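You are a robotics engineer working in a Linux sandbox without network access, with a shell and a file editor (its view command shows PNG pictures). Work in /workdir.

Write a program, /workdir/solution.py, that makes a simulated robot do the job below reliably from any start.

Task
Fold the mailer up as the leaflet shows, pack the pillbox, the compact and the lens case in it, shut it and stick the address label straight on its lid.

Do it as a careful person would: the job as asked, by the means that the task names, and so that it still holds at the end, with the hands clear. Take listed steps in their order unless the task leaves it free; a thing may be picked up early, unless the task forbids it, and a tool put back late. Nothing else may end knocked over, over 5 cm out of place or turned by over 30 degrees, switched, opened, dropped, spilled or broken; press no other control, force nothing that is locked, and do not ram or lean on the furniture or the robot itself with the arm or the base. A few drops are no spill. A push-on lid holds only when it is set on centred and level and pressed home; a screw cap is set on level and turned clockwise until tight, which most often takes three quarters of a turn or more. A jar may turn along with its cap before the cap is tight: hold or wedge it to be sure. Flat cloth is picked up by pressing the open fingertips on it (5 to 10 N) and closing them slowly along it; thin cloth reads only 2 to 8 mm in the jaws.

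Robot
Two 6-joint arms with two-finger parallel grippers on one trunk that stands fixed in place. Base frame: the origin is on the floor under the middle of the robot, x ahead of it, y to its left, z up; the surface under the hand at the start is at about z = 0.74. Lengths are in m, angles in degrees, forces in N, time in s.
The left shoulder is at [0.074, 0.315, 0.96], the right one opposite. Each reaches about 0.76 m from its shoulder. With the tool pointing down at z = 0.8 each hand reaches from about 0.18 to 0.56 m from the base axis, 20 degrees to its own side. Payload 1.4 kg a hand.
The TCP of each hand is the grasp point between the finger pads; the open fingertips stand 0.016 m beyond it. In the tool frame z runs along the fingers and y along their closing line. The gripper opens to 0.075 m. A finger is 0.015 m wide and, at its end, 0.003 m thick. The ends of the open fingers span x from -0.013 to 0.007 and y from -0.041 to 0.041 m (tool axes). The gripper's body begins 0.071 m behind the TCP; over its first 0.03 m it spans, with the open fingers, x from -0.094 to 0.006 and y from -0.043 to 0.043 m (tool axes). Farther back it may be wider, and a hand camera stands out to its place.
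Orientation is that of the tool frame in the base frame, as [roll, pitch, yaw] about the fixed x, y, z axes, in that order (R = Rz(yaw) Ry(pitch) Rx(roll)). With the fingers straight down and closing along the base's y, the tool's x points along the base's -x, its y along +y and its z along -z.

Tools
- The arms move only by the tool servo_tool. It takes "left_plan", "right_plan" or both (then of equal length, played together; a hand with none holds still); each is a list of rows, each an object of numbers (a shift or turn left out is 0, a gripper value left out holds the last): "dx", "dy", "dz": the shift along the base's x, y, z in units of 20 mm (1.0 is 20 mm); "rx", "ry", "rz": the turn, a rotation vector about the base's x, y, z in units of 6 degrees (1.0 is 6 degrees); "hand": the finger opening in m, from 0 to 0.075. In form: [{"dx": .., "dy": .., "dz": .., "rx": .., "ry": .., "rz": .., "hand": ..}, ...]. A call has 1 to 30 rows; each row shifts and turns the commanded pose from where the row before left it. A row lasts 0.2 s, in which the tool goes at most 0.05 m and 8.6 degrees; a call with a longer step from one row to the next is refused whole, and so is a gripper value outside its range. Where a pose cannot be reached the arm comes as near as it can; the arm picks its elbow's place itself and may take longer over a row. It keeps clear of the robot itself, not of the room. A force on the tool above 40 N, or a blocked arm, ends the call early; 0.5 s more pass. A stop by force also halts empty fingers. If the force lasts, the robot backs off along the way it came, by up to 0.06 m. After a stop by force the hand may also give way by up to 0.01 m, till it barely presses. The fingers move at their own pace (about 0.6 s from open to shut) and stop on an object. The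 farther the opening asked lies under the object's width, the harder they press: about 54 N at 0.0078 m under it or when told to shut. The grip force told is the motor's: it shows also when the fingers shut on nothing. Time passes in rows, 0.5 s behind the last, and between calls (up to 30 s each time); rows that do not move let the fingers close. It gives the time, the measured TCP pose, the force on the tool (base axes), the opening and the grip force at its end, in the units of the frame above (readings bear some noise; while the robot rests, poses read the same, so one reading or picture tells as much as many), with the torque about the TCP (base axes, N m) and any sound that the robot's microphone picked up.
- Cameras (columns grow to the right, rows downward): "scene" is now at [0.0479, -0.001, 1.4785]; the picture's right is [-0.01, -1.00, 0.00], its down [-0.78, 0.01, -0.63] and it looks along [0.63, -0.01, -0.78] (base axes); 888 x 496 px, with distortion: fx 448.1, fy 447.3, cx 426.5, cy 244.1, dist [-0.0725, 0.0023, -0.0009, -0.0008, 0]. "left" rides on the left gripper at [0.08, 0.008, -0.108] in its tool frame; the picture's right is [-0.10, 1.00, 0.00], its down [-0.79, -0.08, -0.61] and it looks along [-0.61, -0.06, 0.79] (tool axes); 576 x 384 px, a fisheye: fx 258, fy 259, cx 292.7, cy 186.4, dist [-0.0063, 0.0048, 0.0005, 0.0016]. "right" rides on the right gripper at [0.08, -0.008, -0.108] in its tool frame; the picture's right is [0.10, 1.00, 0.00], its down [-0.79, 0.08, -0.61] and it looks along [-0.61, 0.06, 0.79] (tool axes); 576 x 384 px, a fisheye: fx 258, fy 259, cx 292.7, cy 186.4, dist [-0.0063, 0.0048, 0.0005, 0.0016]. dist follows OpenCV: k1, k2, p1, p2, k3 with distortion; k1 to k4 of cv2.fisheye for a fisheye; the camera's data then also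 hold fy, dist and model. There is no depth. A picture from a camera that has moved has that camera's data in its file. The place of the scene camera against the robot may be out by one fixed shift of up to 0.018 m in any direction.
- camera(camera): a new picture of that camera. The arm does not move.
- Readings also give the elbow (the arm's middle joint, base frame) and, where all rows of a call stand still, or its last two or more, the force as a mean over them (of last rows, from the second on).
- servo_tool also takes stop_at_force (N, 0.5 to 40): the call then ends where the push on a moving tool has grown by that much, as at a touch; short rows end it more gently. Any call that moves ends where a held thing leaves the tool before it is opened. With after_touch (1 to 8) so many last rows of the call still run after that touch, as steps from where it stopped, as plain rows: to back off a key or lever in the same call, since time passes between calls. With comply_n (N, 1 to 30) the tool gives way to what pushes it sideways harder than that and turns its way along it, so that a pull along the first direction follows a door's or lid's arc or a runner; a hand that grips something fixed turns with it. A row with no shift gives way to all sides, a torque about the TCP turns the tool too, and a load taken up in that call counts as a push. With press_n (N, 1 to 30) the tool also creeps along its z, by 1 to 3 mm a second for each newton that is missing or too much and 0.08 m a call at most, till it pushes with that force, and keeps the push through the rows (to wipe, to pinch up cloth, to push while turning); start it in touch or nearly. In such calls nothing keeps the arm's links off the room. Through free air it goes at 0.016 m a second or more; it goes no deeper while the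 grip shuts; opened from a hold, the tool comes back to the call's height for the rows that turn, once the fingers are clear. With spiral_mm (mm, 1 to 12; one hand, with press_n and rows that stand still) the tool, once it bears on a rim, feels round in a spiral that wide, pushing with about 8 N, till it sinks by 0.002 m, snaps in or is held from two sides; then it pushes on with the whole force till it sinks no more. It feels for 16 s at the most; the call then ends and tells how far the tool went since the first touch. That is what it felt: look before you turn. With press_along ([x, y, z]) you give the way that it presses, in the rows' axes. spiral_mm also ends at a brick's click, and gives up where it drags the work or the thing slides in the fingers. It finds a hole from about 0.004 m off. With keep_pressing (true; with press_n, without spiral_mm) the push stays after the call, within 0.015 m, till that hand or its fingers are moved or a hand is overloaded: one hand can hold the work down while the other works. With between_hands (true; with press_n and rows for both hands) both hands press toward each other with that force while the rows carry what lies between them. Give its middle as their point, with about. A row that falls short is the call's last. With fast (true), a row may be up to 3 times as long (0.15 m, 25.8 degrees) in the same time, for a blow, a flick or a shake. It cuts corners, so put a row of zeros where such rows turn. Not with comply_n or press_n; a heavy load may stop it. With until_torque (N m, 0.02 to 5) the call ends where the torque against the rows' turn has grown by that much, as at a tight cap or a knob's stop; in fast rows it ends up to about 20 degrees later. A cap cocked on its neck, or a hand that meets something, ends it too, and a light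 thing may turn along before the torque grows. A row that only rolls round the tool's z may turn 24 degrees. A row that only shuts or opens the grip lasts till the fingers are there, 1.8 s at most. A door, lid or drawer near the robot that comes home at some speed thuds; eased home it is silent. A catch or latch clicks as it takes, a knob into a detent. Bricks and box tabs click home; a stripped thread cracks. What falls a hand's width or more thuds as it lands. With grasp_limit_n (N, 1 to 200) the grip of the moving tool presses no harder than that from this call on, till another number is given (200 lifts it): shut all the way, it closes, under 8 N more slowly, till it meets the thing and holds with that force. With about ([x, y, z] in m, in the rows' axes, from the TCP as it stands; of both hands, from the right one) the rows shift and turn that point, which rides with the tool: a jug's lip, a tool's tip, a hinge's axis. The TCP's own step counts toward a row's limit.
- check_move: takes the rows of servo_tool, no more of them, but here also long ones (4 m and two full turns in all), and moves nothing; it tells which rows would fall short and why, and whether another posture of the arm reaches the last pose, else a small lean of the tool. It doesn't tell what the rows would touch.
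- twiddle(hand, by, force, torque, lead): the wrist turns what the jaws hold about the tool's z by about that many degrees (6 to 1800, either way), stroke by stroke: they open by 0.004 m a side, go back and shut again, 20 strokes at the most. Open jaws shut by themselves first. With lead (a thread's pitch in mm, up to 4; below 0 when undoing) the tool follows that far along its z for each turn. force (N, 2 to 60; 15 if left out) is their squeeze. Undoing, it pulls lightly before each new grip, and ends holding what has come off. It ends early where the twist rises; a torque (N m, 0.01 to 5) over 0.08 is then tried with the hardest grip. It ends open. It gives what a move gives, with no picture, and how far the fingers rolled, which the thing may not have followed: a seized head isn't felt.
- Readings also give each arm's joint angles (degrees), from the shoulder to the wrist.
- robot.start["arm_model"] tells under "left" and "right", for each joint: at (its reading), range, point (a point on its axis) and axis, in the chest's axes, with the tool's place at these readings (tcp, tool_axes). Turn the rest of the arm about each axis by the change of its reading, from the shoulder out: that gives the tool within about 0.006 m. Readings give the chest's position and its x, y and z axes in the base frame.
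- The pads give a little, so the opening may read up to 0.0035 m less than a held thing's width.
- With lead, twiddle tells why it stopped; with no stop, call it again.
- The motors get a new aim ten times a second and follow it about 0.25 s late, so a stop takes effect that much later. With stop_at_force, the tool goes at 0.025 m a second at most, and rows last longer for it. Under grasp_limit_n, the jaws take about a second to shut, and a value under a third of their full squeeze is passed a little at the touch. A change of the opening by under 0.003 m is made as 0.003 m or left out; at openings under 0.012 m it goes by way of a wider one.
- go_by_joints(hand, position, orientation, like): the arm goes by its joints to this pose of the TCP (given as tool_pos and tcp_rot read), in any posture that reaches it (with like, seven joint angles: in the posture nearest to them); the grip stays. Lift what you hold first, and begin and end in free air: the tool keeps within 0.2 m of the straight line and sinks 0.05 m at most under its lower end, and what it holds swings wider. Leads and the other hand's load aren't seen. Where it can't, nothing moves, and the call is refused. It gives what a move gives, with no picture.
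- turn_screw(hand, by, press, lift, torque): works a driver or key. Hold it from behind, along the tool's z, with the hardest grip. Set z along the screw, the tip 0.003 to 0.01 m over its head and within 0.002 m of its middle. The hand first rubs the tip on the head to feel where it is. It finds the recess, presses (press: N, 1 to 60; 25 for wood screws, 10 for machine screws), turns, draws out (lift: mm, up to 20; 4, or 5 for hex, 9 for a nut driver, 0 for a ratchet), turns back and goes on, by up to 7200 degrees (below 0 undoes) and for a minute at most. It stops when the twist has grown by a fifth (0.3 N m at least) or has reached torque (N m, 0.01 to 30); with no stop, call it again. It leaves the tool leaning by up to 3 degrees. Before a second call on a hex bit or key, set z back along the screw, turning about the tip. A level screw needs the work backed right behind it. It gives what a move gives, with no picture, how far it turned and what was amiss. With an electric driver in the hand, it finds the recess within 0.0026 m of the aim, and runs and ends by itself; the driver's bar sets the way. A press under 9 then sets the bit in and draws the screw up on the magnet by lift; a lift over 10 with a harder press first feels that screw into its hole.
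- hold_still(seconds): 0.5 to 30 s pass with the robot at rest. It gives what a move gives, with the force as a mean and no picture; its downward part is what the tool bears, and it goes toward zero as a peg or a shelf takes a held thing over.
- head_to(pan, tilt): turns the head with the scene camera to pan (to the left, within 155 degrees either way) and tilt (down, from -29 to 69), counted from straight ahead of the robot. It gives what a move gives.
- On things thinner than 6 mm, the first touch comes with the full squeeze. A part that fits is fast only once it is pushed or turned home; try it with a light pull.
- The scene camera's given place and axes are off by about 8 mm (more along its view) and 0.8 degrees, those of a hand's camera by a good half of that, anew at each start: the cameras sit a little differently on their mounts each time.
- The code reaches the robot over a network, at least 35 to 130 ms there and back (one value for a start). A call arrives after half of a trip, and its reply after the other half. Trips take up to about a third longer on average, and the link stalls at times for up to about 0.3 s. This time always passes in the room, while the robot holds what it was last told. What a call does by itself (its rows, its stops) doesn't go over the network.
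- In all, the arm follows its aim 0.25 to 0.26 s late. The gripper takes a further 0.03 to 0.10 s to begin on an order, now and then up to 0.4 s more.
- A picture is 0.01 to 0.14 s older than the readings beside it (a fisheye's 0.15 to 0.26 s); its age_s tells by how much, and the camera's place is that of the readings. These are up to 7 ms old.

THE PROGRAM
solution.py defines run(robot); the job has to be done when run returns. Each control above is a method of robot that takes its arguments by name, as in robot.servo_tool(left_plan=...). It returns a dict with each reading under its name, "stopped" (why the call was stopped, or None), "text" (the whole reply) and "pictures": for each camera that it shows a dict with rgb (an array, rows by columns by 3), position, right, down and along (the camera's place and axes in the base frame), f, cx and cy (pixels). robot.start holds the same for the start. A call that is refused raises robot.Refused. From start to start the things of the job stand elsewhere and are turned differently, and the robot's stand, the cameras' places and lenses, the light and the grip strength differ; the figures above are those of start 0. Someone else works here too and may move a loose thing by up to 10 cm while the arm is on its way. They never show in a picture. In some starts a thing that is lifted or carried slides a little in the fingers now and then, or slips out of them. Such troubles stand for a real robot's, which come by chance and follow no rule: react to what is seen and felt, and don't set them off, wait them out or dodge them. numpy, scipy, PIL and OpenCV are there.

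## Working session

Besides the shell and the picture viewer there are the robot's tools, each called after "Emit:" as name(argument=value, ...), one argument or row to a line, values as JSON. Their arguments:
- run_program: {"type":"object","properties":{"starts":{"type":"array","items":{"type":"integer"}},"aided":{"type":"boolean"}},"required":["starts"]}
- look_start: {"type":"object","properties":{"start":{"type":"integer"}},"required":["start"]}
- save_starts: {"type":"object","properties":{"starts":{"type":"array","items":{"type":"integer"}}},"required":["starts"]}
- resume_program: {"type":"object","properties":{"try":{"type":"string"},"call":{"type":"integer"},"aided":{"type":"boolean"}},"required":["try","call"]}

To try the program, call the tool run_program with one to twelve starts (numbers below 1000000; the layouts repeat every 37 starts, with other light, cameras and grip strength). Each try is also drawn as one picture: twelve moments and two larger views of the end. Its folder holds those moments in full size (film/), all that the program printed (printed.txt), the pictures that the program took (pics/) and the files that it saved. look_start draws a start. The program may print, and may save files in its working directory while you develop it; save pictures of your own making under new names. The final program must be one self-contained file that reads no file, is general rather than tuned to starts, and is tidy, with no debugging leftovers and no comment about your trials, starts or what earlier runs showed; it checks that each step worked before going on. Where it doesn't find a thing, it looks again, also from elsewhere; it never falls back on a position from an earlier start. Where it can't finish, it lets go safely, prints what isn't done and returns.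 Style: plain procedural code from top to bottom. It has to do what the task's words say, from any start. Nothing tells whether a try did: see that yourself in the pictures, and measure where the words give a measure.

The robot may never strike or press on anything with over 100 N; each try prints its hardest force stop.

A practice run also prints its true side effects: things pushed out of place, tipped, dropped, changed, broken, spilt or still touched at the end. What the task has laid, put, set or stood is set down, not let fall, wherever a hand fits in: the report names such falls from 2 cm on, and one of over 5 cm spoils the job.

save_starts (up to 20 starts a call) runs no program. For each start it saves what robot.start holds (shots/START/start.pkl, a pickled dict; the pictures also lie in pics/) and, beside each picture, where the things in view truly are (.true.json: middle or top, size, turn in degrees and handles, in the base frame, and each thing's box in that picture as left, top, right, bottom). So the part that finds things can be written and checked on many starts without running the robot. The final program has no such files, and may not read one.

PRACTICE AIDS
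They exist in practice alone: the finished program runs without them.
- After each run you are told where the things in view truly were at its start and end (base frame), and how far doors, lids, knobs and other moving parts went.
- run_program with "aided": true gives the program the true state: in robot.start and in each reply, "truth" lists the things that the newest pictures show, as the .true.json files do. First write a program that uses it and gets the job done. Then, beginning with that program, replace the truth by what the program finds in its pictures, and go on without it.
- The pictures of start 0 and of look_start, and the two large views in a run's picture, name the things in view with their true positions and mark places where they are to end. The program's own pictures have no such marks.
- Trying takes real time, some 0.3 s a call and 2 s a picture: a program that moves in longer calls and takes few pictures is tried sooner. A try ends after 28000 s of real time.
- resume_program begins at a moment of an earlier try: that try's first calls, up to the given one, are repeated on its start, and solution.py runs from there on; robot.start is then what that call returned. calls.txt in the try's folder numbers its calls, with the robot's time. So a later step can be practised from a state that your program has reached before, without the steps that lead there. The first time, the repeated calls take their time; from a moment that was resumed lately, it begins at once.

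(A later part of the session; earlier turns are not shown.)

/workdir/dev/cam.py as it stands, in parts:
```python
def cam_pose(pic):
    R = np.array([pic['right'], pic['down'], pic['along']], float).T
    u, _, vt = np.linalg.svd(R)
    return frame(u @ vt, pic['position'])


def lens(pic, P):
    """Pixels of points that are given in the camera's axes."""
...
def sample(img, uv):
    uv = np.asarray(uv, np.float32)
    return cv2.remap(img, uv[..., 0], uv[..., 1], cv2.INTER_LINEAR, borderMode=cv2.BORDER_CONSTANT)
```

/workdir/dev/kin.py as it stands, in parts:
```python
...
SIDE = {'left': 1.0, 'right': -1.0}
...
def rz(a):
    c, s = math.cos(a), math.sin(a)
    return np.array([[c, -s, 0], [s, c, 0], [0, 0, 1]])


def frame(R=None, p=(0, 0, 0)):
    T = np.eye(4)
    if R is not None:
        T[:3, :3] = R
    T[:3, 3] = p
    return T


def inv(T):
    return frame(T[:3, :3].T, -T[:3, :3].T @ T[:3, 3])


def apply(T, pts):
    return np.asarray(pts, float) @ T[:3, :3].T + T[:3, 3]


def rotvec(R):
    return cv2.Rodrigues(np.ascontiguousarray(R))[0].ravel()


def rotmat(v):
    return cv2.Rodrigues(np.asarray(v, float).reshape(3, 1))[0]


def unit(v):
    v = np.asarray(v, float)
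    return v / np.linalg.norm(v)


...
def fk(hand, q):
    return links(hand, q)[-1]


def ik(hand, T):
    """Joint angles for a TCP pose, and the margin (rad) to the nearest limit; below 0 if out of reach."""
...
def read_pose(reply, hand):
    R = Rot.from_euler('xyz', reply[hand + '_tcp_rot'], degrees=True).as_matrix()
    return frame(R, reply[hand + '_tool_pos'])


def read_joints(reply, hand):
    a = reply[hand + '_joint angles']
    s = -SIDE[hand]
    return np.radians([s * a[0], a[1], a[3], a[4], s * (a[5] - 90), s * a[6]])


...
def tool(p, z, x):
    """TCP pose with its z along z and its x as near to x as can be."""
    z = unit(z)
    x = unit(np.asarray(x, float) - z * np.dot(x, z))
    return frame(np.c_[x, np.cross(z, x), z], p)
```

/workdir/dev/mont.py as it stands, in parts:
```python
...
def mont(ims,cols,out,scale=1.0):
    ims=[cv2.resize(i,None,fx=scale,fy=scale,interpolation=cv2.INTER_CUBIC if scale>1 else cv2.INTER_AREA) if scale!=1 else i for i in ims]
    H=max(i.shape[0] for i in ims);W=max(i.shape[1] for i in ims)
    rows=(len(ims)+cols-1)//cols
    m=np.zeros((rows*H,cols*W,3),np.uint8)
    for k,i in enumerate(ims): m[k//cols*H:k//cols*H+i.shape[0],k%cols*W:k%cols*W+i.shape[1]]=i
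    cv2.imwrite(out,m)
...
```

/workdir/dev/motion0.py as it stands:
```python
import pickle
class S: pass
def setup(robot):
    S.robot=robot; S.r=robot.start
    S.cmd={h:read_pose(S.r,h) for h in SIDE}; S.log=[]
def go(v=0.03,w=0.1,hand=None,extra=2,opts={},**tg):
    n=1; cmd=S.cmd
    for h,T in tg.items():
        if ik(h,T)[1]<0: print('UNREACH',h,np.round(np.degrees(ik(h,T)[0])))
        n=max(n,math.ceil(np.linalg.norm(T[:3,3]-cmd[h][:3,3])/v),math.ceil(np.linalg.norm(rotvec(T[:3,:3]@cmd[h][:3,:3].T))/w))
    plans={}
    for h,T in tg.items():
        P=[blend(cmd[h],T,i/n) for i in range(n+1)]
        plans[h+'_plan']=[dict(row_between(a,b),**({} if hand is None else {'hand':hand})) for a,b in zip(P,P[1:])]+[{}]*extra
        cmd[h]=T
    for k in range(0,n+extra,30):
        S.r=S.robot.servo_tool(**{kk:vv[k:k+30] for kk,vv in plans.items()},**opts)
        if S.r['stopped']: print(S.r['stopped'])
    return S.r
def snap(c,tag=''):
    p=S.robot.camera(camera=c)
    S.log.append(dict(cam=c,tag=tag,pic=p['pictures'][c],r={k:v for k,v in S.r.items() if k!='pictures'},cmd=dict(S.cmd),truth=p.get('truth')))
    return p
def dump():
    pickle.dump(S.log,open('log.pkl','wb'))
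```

View /tmp/a.png

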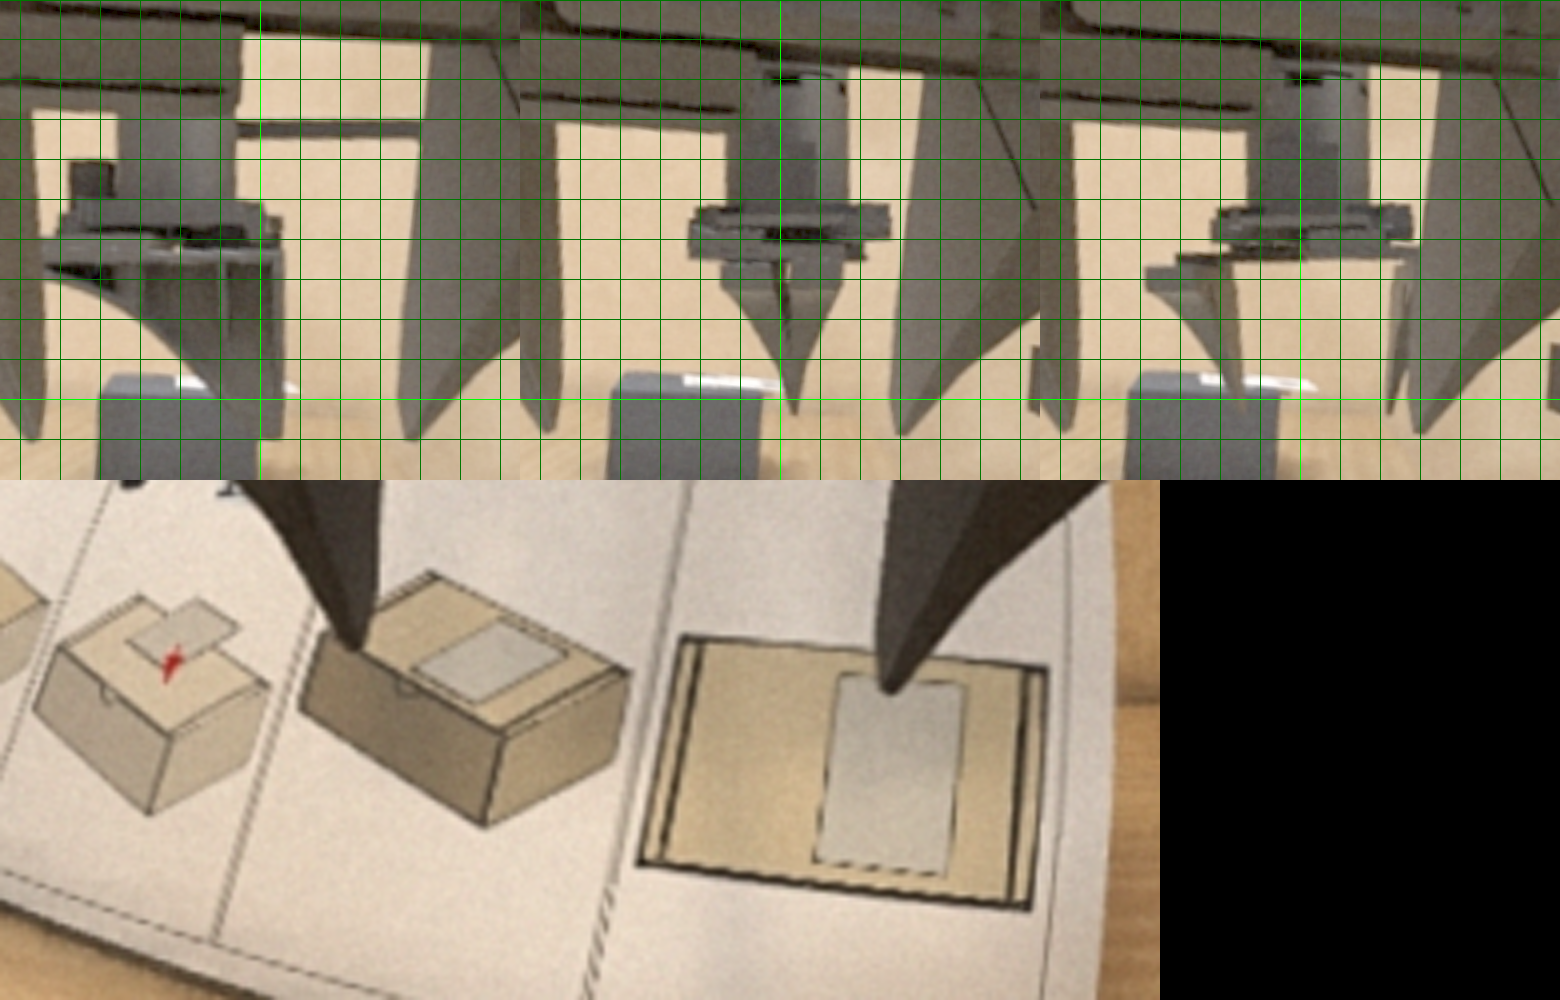

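View /tmp/b.png

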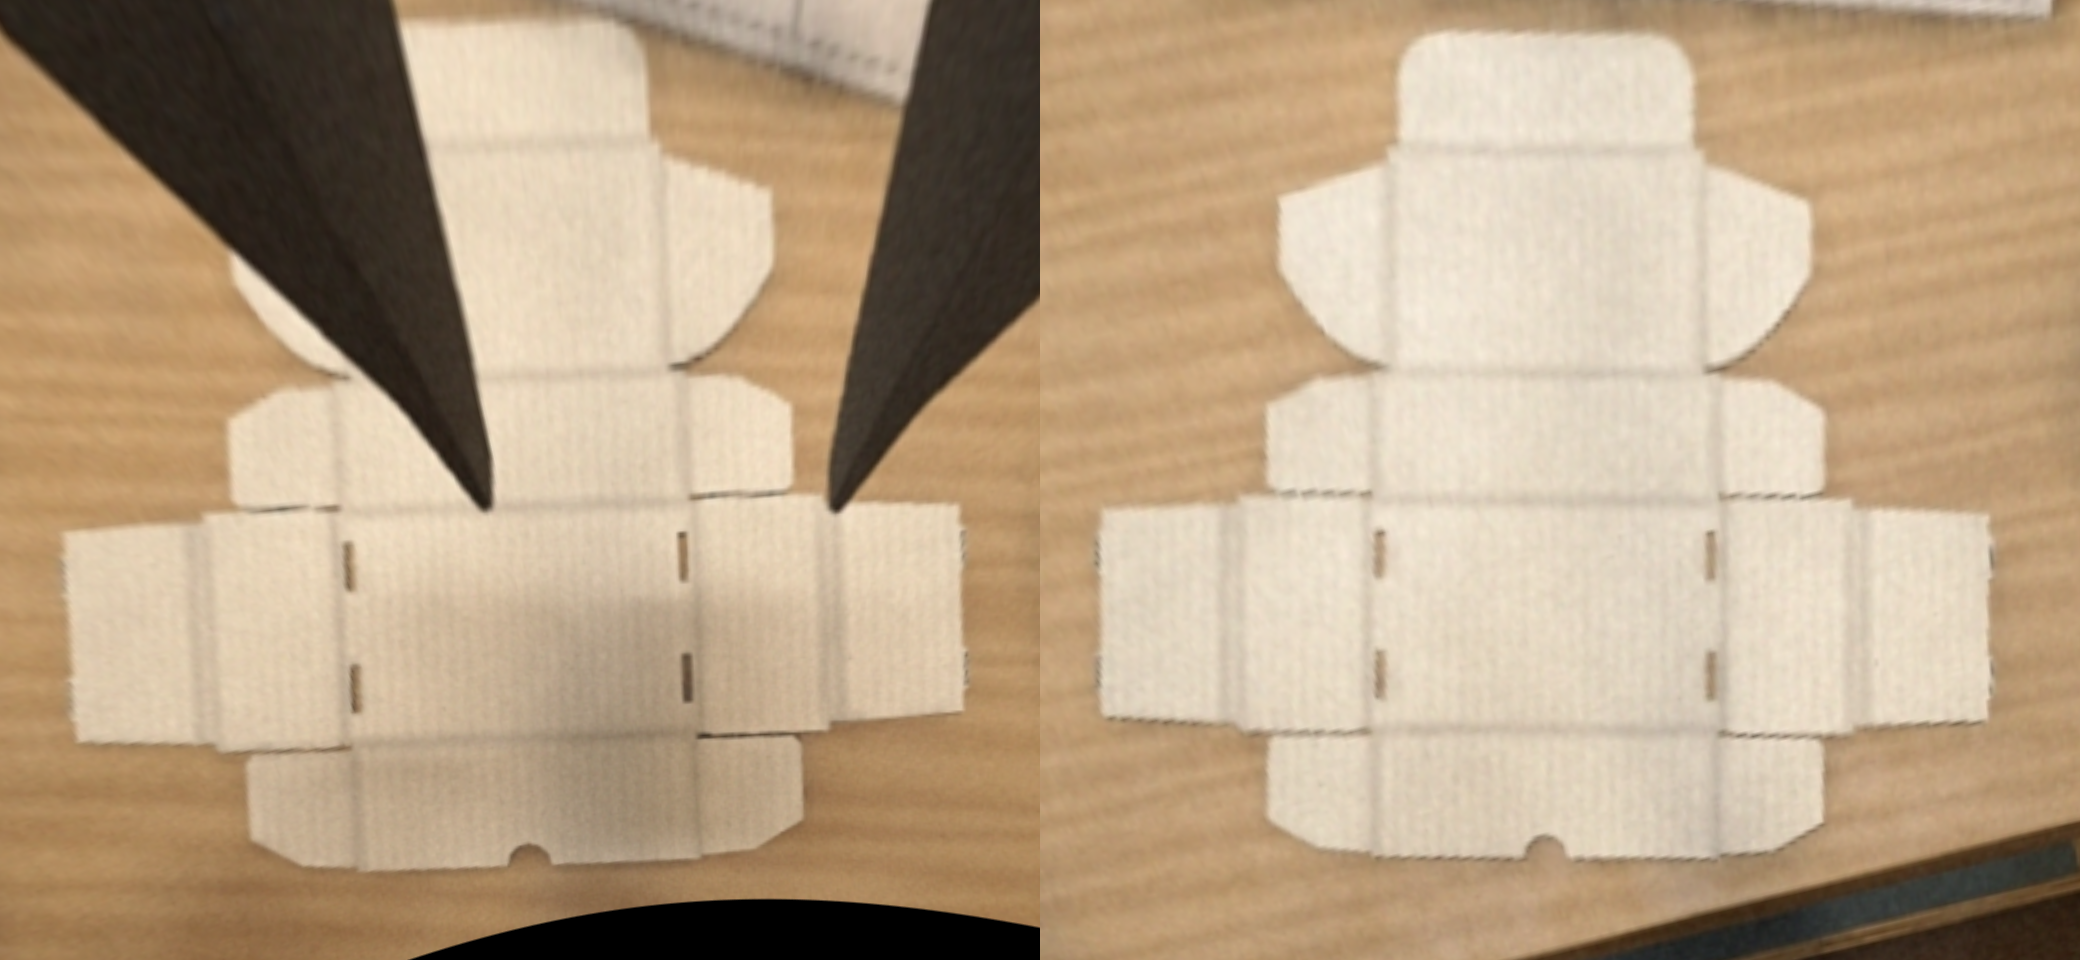

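```bash
cd /workdir; cat > dev/model.py <<'EOF'


# The mailer's own axes: origin in the middle of its floor, x toward the lid, y to the left, z up.
CARD = 0.003


def mirrored(half):
    return half + [(x, -y) for x, y in half[::-1] if y]


def make_panels():
    """Name -> (parent, point on the crease, direction from the crease into the panel, outline)."""
    notch = [(-0.1195 + 0.011 * math.sin(a), 0.011 * math.cos(a)) for a in np.radians([0, 30, 60, 90])]
    notch[-1] = (notch[-1][0], 0)
    corner = [(0.268 + 0.02 * math.sin(a), 0.054 + 0.02 * math.cos(a)) for a in np.radians([0, 30, 60, 90])]
    P = {'floor': (None, (0, 0), (1, 0), mirrored([(-0.0565, 0.088), (0.0565, 0.088)])),
         'front': ('floor', (-0.0565, 0), (-1, 0), mirrored([(-0.0565, 0.085), (-0.1195, 0.085)] + notch)),
         'back': ('floor', (0.0565, 0), (1, 0), mirrored([(0.0565, 0.085), (0.1195, 0.085)])),
         'lid': ('back', (0.1195, 0), (1, 0), mirrored([(0.1195, 0.077), (0.229, 0.077)])),
         'tuck': ('lid', (0.229, 0), (1, 0), mirrored([(0.229, 0.074)] + corner))}
    ear = [(0.060, 0.085), (0.060, 0.136), (0.063, 0.140), (0.1035, 0.140), (0.116, 0.113), (0.1175, 0.085)]
    wing = [(0.122, 0.077), (0.128, 0.097), (0.143, 0.1145), (0.171, 0.133), (0.205, 0.133), (0.223, 0.077)]
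    for name, s in SIDE.items():
        def put(part, parent, y, outline):
            P[name + ' ' + part] = (parent, (0, s * y), (0, s), [(a, s * b) for a, b in outline])
        put('front ear', 'front', 0.085, [(-x, y) for x, y in ear])
        put('back ear', 'back', 0.085, ear)
        put('wing', 'lid', 0.077, wing)
        put('outer', 'floor', 0.088, [(-0.058, 0.088), (-0.058, 0.1513), (0.058, 0.1513), (0.058, 0.088)])
        put('top', name + ' outer', 0.1513, [(-0.054, 0.1513), (-0.054, 0.158), (0.054, 0.158), (0.054, 0.1513)])
        put('inner', name + ' top', 0.158, [(-0.054, 0.158), (-0.052, 0.2215), (0.052, 0.2215), (0.054, 0.158)])
    return P


PANELS = make_panels()


def panel_frames(angles):
    """For each panel, the map from the flat blank to the folded one; angles in degrees."""
    F = {}
    for name, (parent, point, out, _) in PANELS.items():
        if parent is None:
            F[name] = np.eye(4)
            continue
        R = rotmat(np.array([out[1], -out[0], 0.0]) * math.radians(angles.get(name, 0.0)))
        p = np.array([point[0], point[1], 0.0])
        F[name] = F[parent] @ frame(R, p - R @ p)
    return F


def inside(outline, xy):
    """Which of the points lie in the polygon."""
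    a = np.asarray(outline)
    b = np.roll(a, -1, 0)
    x, y = xy[..., 0, None], xy[..., 1, None]
    cross = (a[:, 1] > y) != (b[:, 1] > y)
    at = a[:, 0] + (y - a[:, 1]) * (b[:, 0] - a[:, 0]) / (b[:, 1] - a[:, 1] + 1e-12)
    return (cross & (x < at)).sum(-1) % 2 == 1


def make_rim(step=0.004):
    """Points along the blank's cut edges: panel, place and outward normal."""
    names, pts, normals = [], [], []
    for name, (_, _, _, outline) in PANELS.items():
        a = np.array(outline)
        for p, q in zip(a, np.roll(a, -1, 0)):
            n = max(1, int(round(np.linalg.norm(q - p) / step)))
            out = unit([q[1] - p[1], p[0] - q[0]])
            if inside(a, (p + q) / 2 + out * 0.0005):
                out = -out
            for t in (np.arange(n) + 0.5) / n:
                x = p + t * (q - p)
                if not any(inside(v[3], x + out * 0.0005) for v in PANELS.values()):
                    names.append(name), pts.append([*x, 0]), normals.append([*out, 0])
    return np.array(names), np.array(pts), np.array(normals)


RIM_PANEL, RIM, RIM_OUT = make_rim()
EOF
cat > dev/t2.py <<'EOF'
import pickle,sys
for f in ['kin','cam','model']: exec(open(f'dev/{f}.py').read())
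np.set_printoptions(precision=1,suppress=True,linewidth=200)
free=np.array([not any(inside(v[3],(p+n*0.006)[:2]) for v in PANELS.values()) for p,n in zip(RIM,RIM_OUT)])
PT=RIM[free]+[0,0,0.0015];NO=RIM_OUT[free]
def fit(pic,X,plan=((25,3),(16,6),(10,6),(6,6),(4,6),(3,6))):
    # X: mailer -> camera
    rgb=cv2.GaussianBlur(pic['rgb'].astype(np.float32),(0,0),0.7)
    g=np.log(rgb[...,2]+8)
    X0=X.copy()
    for reach,dof in plan:
        P=apply(X,PT);uv=lens(pic,P);n=lens(pic,apply(X,PT+NO*0.001))-uv
        t=lens(pic,apply(X,PT+np.cross(NO,[0,0,1])*0.001))-uv;t/=np.linalg.norm(t,axis=1,keepdims=True)
        m=np.c_[t[:,1],-t[:,0]];m*=np.sign((m*n).sum(1))[:,None]
        s=np.arange(-reach-2,reach+2.01,0.5)
        prof=sample(g,uv[:,None]+m[:,None]*s[None,:,None])
        d=prof[:,:-4]-prof[:,4:]
        lum=sample(rgb[...,0],uv[:,None]+m[:,None]*s[None,:,None])
        ref=np.median(lum[:,0])
        d[(np.minimum(lum[:,4:],lum[:,:-4])<0.42*ref)]=0
        k=np.clip(d.argmax(1),1,d.shape[1]-2);i=np.arange(len(k))
        a,b,c=d[i,k-1],d[i,k],d[i,k+1]
        off=s[2:-2][k]+0.5*np.clip((a-c)/(2*(a-2*b+c)-1e-9),-1,1)
        ok=(b>0.12)&(a>0)&(c>0)&(P[:,2]>0.02)
        tg=uv+m*off[:,None]
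        for it in range(4):
            P=apply(X,PT);uv=lens(pic,P);r=((tg-uv)*m).sum(1)
            J=np.zeros((len(P),6))
            for j in range(6):
                e=np.zeros(3);e[j%3]=1e-4
                J[:,j]=((lens(pic,P+(e if j<3 else np.cross(e,P)))-uv)*m).sum(1)/1e-4
            sc=max(0.5,reach/6)
            w=ok/(1+(r/sc)**2)/sc**2
            pr=np.diag(1/np.array([0.01]*3+[0.05]*3)**2)
            dx=np.linalg.solve(J.T@(J*w[:,None])+pr,J.T@(w*r))
            X=frame(rotmat(dx[3:]),dx[:3])@X
    return X,ok,r,tg,m
if __name__=='__main__':
  L=pickle.load(open('runs/005_start0/log.pkl','rb'))
  ims=[];RES=[]
  for i,e in enumerate(L):
    if e['tag'] not in('cal','clear'): continue
    M=frame(rz(np.radians(-14)),(0.451,0.029,0.7415)) if i>15 else frame(rz(np.radians(1)),(0.463,0.016,0.7415))
    pic=e['pic'];C=cam_pose(pic)
    X,ok,r,tg,m=fit(pic,inv(C)@M)
    Ct=M@inv(X)
    good=ok&(abs(r)<1)
    if e['cam']!='scene':
        T=read_pose(e['r'],e['cam']);Tt=Ct@inv(C)@T
        print(i,e['cam'],good.sum(),ok.sum(),'%.2f'%np.sqrt(np.mean(r[good]**2)),(Tt[:3,3]-T[:3,3])*1000,np.degrees(rotvec(T[:3,:3].T@Tt[:3,:3])),np.degrees(read_joints(e['r'],e['cam'])),np.degrees(ik(e['cam'],Tt)[0]-ik(e['cam'],T)[0]))
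    else: print(i,'scene',good.sum(),ok.sum(),(Ct[:3,3]-C[:3,3])*1000)
    RES.append((i,e['cam'],X,ok,r,tg,m))
    im=pic['rgb'][...,::-1].copy()
    for p,o in zip(lens(pic,apply(X,PT)),good): cv2.circle(im,(int(p[0]),int(p[1])),1,(0,200,0) if o else (0,0,255),-1)
    if e['cam']!='scene': ims.append(im[::-1,::-1])
  pickle.dump(RES,open('/tmp/res.pkl','wb'))
  sys.path.append('dev');from mont import mont
  mont(ims[::2],4,'/tmp/a.png',0.75)
EOF
python3 dev/t2.py
```

```text
8 right 213 240 0.37 [-6.6 -7.6  5.3] [1.  2.  2.5] [  8.7  42.1 104.9  12.6 -24.   54.2] [-1.4 -0.6 -0.3  3.7 -1.5  0.2]
9 right 215 239 0.38 [-10.8  -1.9  -0.9] [0.  2.1 1.9] [ 8.4 41.9 87.1 33.4 -3.3 26.9] [-0.6 -0.6  1.2  1.3 -1.2  1.2]
10 right 228 241 0.37 [-9.  -9.  -0.4] [1.  1.8 2. ] [ 23.1  39.8 103.7  26.8  -5.7  47.9] [-1.1 -0.6  1.4  1.2 -0.9  0.6]
11 right 244 294 0.41 [-12.5 -26.5  -5.4] [-1.1  0.1  2.1] [ 32.4  38.8  92.9  39.6   1.5 -79.4] [-2.3 -2.9  6.3 -2.3 -0.4 -0.2]
12 scene 325 342 [-10.6 -14.8   4.3]
13 right 115 225 0.43 [-14.7 -13.3  -2.1] [-2.  -1.1  1.8] [ 19.9  55.7  72.3  62.1 -10.9 -31.2] [-2.  -3.4  7.3 -3.5 -1.9 -0.3]
14 right 58 99 0.39 [  0.8  -0.8 -11.8] [ 4.6  1.  -7.3] [ 37.8  47.4  92.3  23.  -18.9  66.7] [ 0.6  4.8 -8.4  8.1  1.4 -8.1]
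15 right 44 101 0.57 [-8.5 33.1  7.7] [6.3 3.8 8.4] [ 37.4  56.6  64.5  39.5 -19.   19.9] [  4.1  11.5 -25.4  19.1   5.3  10.8]
16 right 132 146 0.35 [-25.2 -29.5  -1.1] [-0.1  1.4  4.5] [15.4 66.7 46.5 63.2 -4.7 14.8] [-3.1 -8.3 16.9 -6.9 -0.6  1.2]
17 scene 425 438 [-20.9 -24.2   2.8]
18 right 199 227 0.39 [-28.2 -34.9  -4.8] [0.3 2.  4.5] [28.9 61.  60.6 46.8 -0.3  8.2] [-2.5 -7.7 16.1 -6.4 -0.5  2. ]
19 right 105 221 0.48 [ -0.5 -25.    7.1] [-2.8  0.1  3.5] [ 30.   45.9  91.2  47.9 -13.2 -30.5] [-4.3 -1.   0.9  2.8 -1.8 -1.2]
20 right 222 247 0.43 [ -1.5 -39.2  -8.1] [-1.1  0.2  1.1] [ 41.8  54.9  66.8  36.2   7.9 -67.9] [-3.5 -4.6 10.2 -4.9 -1.5 -2. ]
21 right 271 300 0.47 [  1.  -17.6   1.4] [1.5 1.8 1.4] [ 23.9  55.8  66.   56.7 -15.9  55.7] [-2.2  1.  -1.9  3.9 -0.6 -1.5]
22 scene 352 362 [ -1.  -35.4   2.8]
23 right 49 136 0.51 [  9.6  12.7 -35.1] [ 2.5 -3.4 -0.1] [ 30.5  41.8  95.7  59.7  15.5 -21.2] [ 1.4  3.6  1.4 -8.9  0.7  0.2]
24 right 267 300 0.44 [ -3.8 -23.    0.6] [-0.3  1.4  1.2] [ 18.8  55.8  60.7  60.6 -14.9 -10.9] [-2.5 -0.9  1.8  1.3 -0.1 -1.8]
25 right 174 206 0.32 [ -2.1 -41.7  -3.2] [-1.3  1.8  1.3] [ 36.7  37.5 105.2  28.7 -17.6 -44.1] [-4.9 -1.7  4.1  1.6 -0.1 -4.6]
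26 right 247 275 0.44 [ -6.3 -36.5  -5.3] [-0.3  1.9  0. ] [50.1 52.3 64.6 49.4  6.5 16. ] [-2.6 -5.7 11.6 -4.3 -1.3 -2.3]
27 scene 248 276 [  1.8 -47.    6.4]
28 left 206 229 0.36 [  1.2 -15.1   6. ] [-2.1  0.8 -1.3] [-16.2  60.5  61.9  58.5  10.1 -33.3] [-2.   3.2 -7.6  5.9 -1.2 -3. ]
29 left 195 214 0.38 [ -1.7 -10.6   1.4] [-1.9  2.7 -2.1] [-22.   52.   77.4  25.4  12.1  21.5] [-2.   2.  -4.8  4.4 -3.5 -3.6]
30 left 246 265 0.41 [  0.1 -15.5   2.6] [-0.8  2.7 -2. ] [-27.9  42.1  88.3  27.7   7.7  35.4] [-2.3  2.9 -6.2  4.9 -3.  -3.9]
31 left 193 212 0.37 [  9.2 -18.8   2.9] [-0.7  2.4 -2.4] [-38.5  46.4  80.   38.7  23.8  54.6] [ -1.8   5.  -10.3   5.5  -2.8  -3.9]
32 scene 230 250 [  3.3 -57.9   7.4]
33 left 208 235 0.42 [ -2.8 -21.7   8.3] [-2.6  2.3 -0.1] [-33.4  62.8  56.5  57.3 -28.7 -24.9] [ -2.4  10.  -21.   16.1  -1.3  -4.8]
34 left 215 251 0.46 [11.2 -6.5  6.1] [-3.8 -0.6 -0.1] [-39.4  59.1  63.7  60.6 -23.4 -72.2] [ -0.3   8.6 -17.6  13.   -1.6  -1.9]
35 left 85 167 0.53 [23.3  0.5 -7.2] [ 2.4 -4.2 -0.2] [-40.5  58.   61.   43.9   1.6  55.6] [ 3.2  5.6 -9.6  4.   5.8  2.9]
36 left 234 260 0.31 [13.  -0.2  2.5] [-1.8  2.5 -0.3] [-28.5  22.5 126.6   3.1   8.9   6.7] [ 0.   2.5 -5.8  5.6 -2.   0. ]
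37 scene 307 361 [  5.  -28.7 -10.1]
38 left 203 226 0.38 [16.9 -4.9  7.2] [ 0.6  1.7 -0.6] [-33.1  39.   89.7  52.   -9.4  56.2] [ 0.3  4.5 -9.1  6.  -1.1 -0.6]
39 left 233 278 0.37 [20.6 -0.6  0.4] [-3.  -0.8 -1.6] [-38.9  55.8  68.9  54.   15.1 -66.9] [  0.9   7.1 -14.3  10.   -1.9  -0. ]
40 left 217 262 0.42 [19.6 -3.6  6.2] [-1.9  0.7 -1.1] [-26.1  61.   57.5  75.6  17.4 -24. ] [  0.2   9.1 -19.1  11.5  -1.5  -0.5]
41 left 189 222 0.39 [2.9 8.9 2.2] [0.3 2.3 1. ] [-44.5  45.5  91.7  12.9  -1.2  43.8] [ 0.5  0.1 -1.2  3.  -1.1  1.3]
42 scene 284 312 [-1.6 -9.1  7.1]
43 left 168 214 0.48 [1.3 3.9 7.7] [-0.8  2.2  2. ] [-31.7  58.6  59.7  49.1 -15.4  13.3] [-0.1  1.8 -4.9  5.2 -1.4  1.3]
44 left 199 226 0.40 [-3.   8.4  0.3] [-3.   0.9  1.4] [-20.3  47.2  85.1  26.4   8.8 -53.1] [ 0.4  0.9 -2.9  5.  -1.   2.1]
45 left 273 297 0.46 [0.4 8.9 3.9] [-2.9  1.   1.8] [-45.9  34.   99.3  29.8 -20.  -41.9] [ 0.3  0.7 -2.4  4.5 -1.4  1. ]
46 left 226 247 0.43 [-1.1  8.3  4.3] [-2.7  0.9  1.3] [-18.3  59.4  51.8  56.1   4.1 -45.3] [ 0.4  2.7 -6.5  6.4 -1.2  1.8]
47 scene 396 410 [-2.7 -5.7  4. ]
48 scene 422 438 [-2.5 -6.8  4.2]
```

View /tmp/a.png

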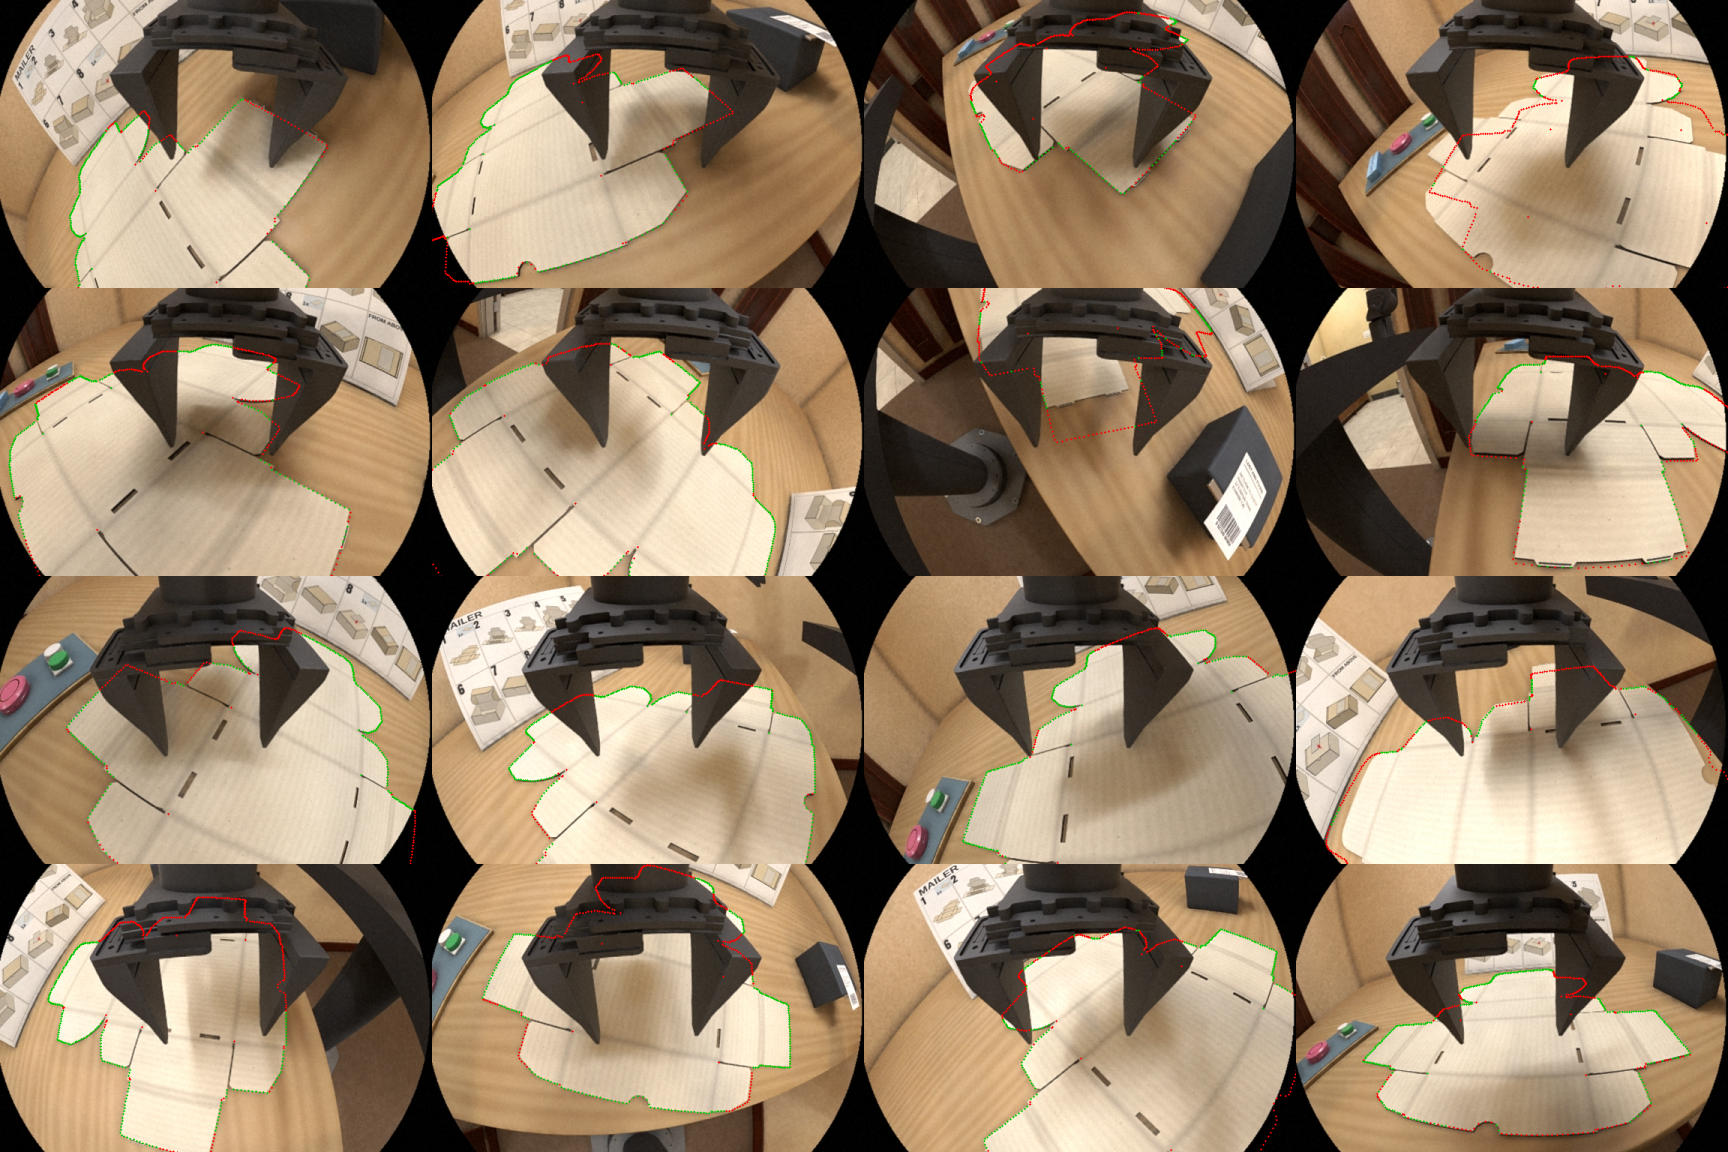

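```bash
cd /workdir; cat > dev/t3.py <<'EOF'
import pickle,sys
for f in ['kin','cam','model']: exec(open(f'dev/{f}.py').read())
np.set_printoptions(precision=1,suppress=True,linewidth=200)
L=pickle.load(open('runs/005_start0/log.pkl','rb'))
prev={}
for i,e in enumerate(L):
    h=e['cam']
    if h=='scene' or e['tag']!='cal': continue
    q=read_joints(e['r'],h);qc=ik(h,e['cmd'][h])[0]
    if h in prev and h=='left' : print(h,np.degrees(qc-prev[h]).round(0),np.degrees(qc-q),e['r'][h+'_ft_force'],round(read_pose(e['r'],h)[2,3],3))
    prev[h]=qc
EOF
python3 dev/t3.py
```

```text
left [ -6. -13.  19. -36.   1.  56.] [-0.2 -2.4 -0.1  0.9 -0.   0.1] [8.6, -2.6, -2.8] 0.778
left [ -6. -10.  12.   4.  -7.  14.] [-0.1 -2.3  0.6  2.3 -2.2 -0.1] [9.0, -5.3, -2.7] 0.805
left [-11.   7. -10.  10.  18.  19.] [-0.1  0.8 -1.   1.6 -0.2 -0. ] [-9.7, 7.8, 0.4] 0.806
left [  6.  18. -25.  20. -54. -82.] [ 1.   2.1 -2.6  3.2 -1.4 -2.1] [-6.7, 4.9, 1.0] 0.782
left [ -7.  -7.  10.   1.  10. -47.] [ 0.3 -1.1  0.3  0.9  3.3 -1.3] [9.1, -5.3, 0.5] 0.771
left [ -1.  -1.  -3. -17.  21. 129.] [ 0.6 -1.1 -0.1  0.8 -0.3 -0.2] [-6.6, 4.3, -1.8] 0.795
left [ 12. -37.  66. -40.   8. -50.] [ 0.9 -2.3  0.3  1.2  0.2 -1.1] [6.6, -4.8, -2.1] 0.792
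left [ -6.  19. -37.  48. -21.  51.] [-0.3  0.6  0.2  0.3 -2.6 -0.1] [-8.3, 6.7, 1.1] 0.827
left [  -5.   14.  -20.    3.   29. -124.] [ 0.4 -2.4  0.5  0.9  1.7 -0.9] [11.5, -7.5, -1.5] 0.794
left [ 13.   9. -13.  24.  -0.  45.] [ 0.8  1.9 -1.6  3.  -0.8  0.9] [-13.2, 6.1, 1.0] 0.813
left [-19. -17.  38. -67. -20.  67.] [-0.2  0.   2.7 -1.8 -2.4 -0.2] [1.6, -1.6, 3.8] 0.783
left [ 14.  14. -35.  40. -14. -32.] [ 0.6  1.1 -0.6  1.6 -2.2 -1.9] [-14.0, 8.7, 0.0] 0.799
left [ 12. -15.  26. -23.  28. -66.] [ 1.3 -2.4  0.3  1.1  1.6 -1. ] [11.2, -4.4, -3.1] 0.792
left [-26. -13.  14.   5. -31.  12.] [ 0.5 -2.3  0.5  2.8 -0.8  0. ] [5.1, -5.2, -2.7] 0.815
left [ 28.  31. -53.  28.  26.  -4.] [ 0.9  3.2 -4.6  4.5  1.4 -0.7] [-15.5, 4.2, -0.4] 0.823
```

```bash
cd /workdir; cat > dev/exp3.py <<'EOF'
def run(robot):
    setup(robot)
    rng=np.random.default_rng(1)
    D=[]
    def rec(k):
        D.append(dict(k=k,r={a:b for a,b in S.r.items() if a not in('pictures','text')},cmd=dict(S.cmd)))
    rec(-1)
    for k,(x,z,t) in enumerate([(0.40,0.88,0),(0.53,0.86,0.0),(0.60,0.88,0.7),(0.40,0.88,0)]):
        base={h:tool((x,0.27*SIDE[h],z),(t,0,-1),(-1,0,-0.01)) for h in SIDE}
        go(**base);rec(k)
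        for n in range(14):
            tg={}
            for h in SIDE:
                while True:
                    q=ik(h,base[h])[0]+np.radians(rng.uniform(-1,1,6)*[4,5,7,7,8,8]);T=fk(h,q)
                    if T[2,3]>0.86 and T[0,3]<0.64: break
                tg[h]=T
            go(**tg,extra=2,v=0.01,w=0.04);rec(k)
    pickle.dump(D,open('log.pkl','wb'))
EOF
cat dev/kin.py dev/motion0.py dev/exp3.py > solution.py
```

```text
(no output)
```

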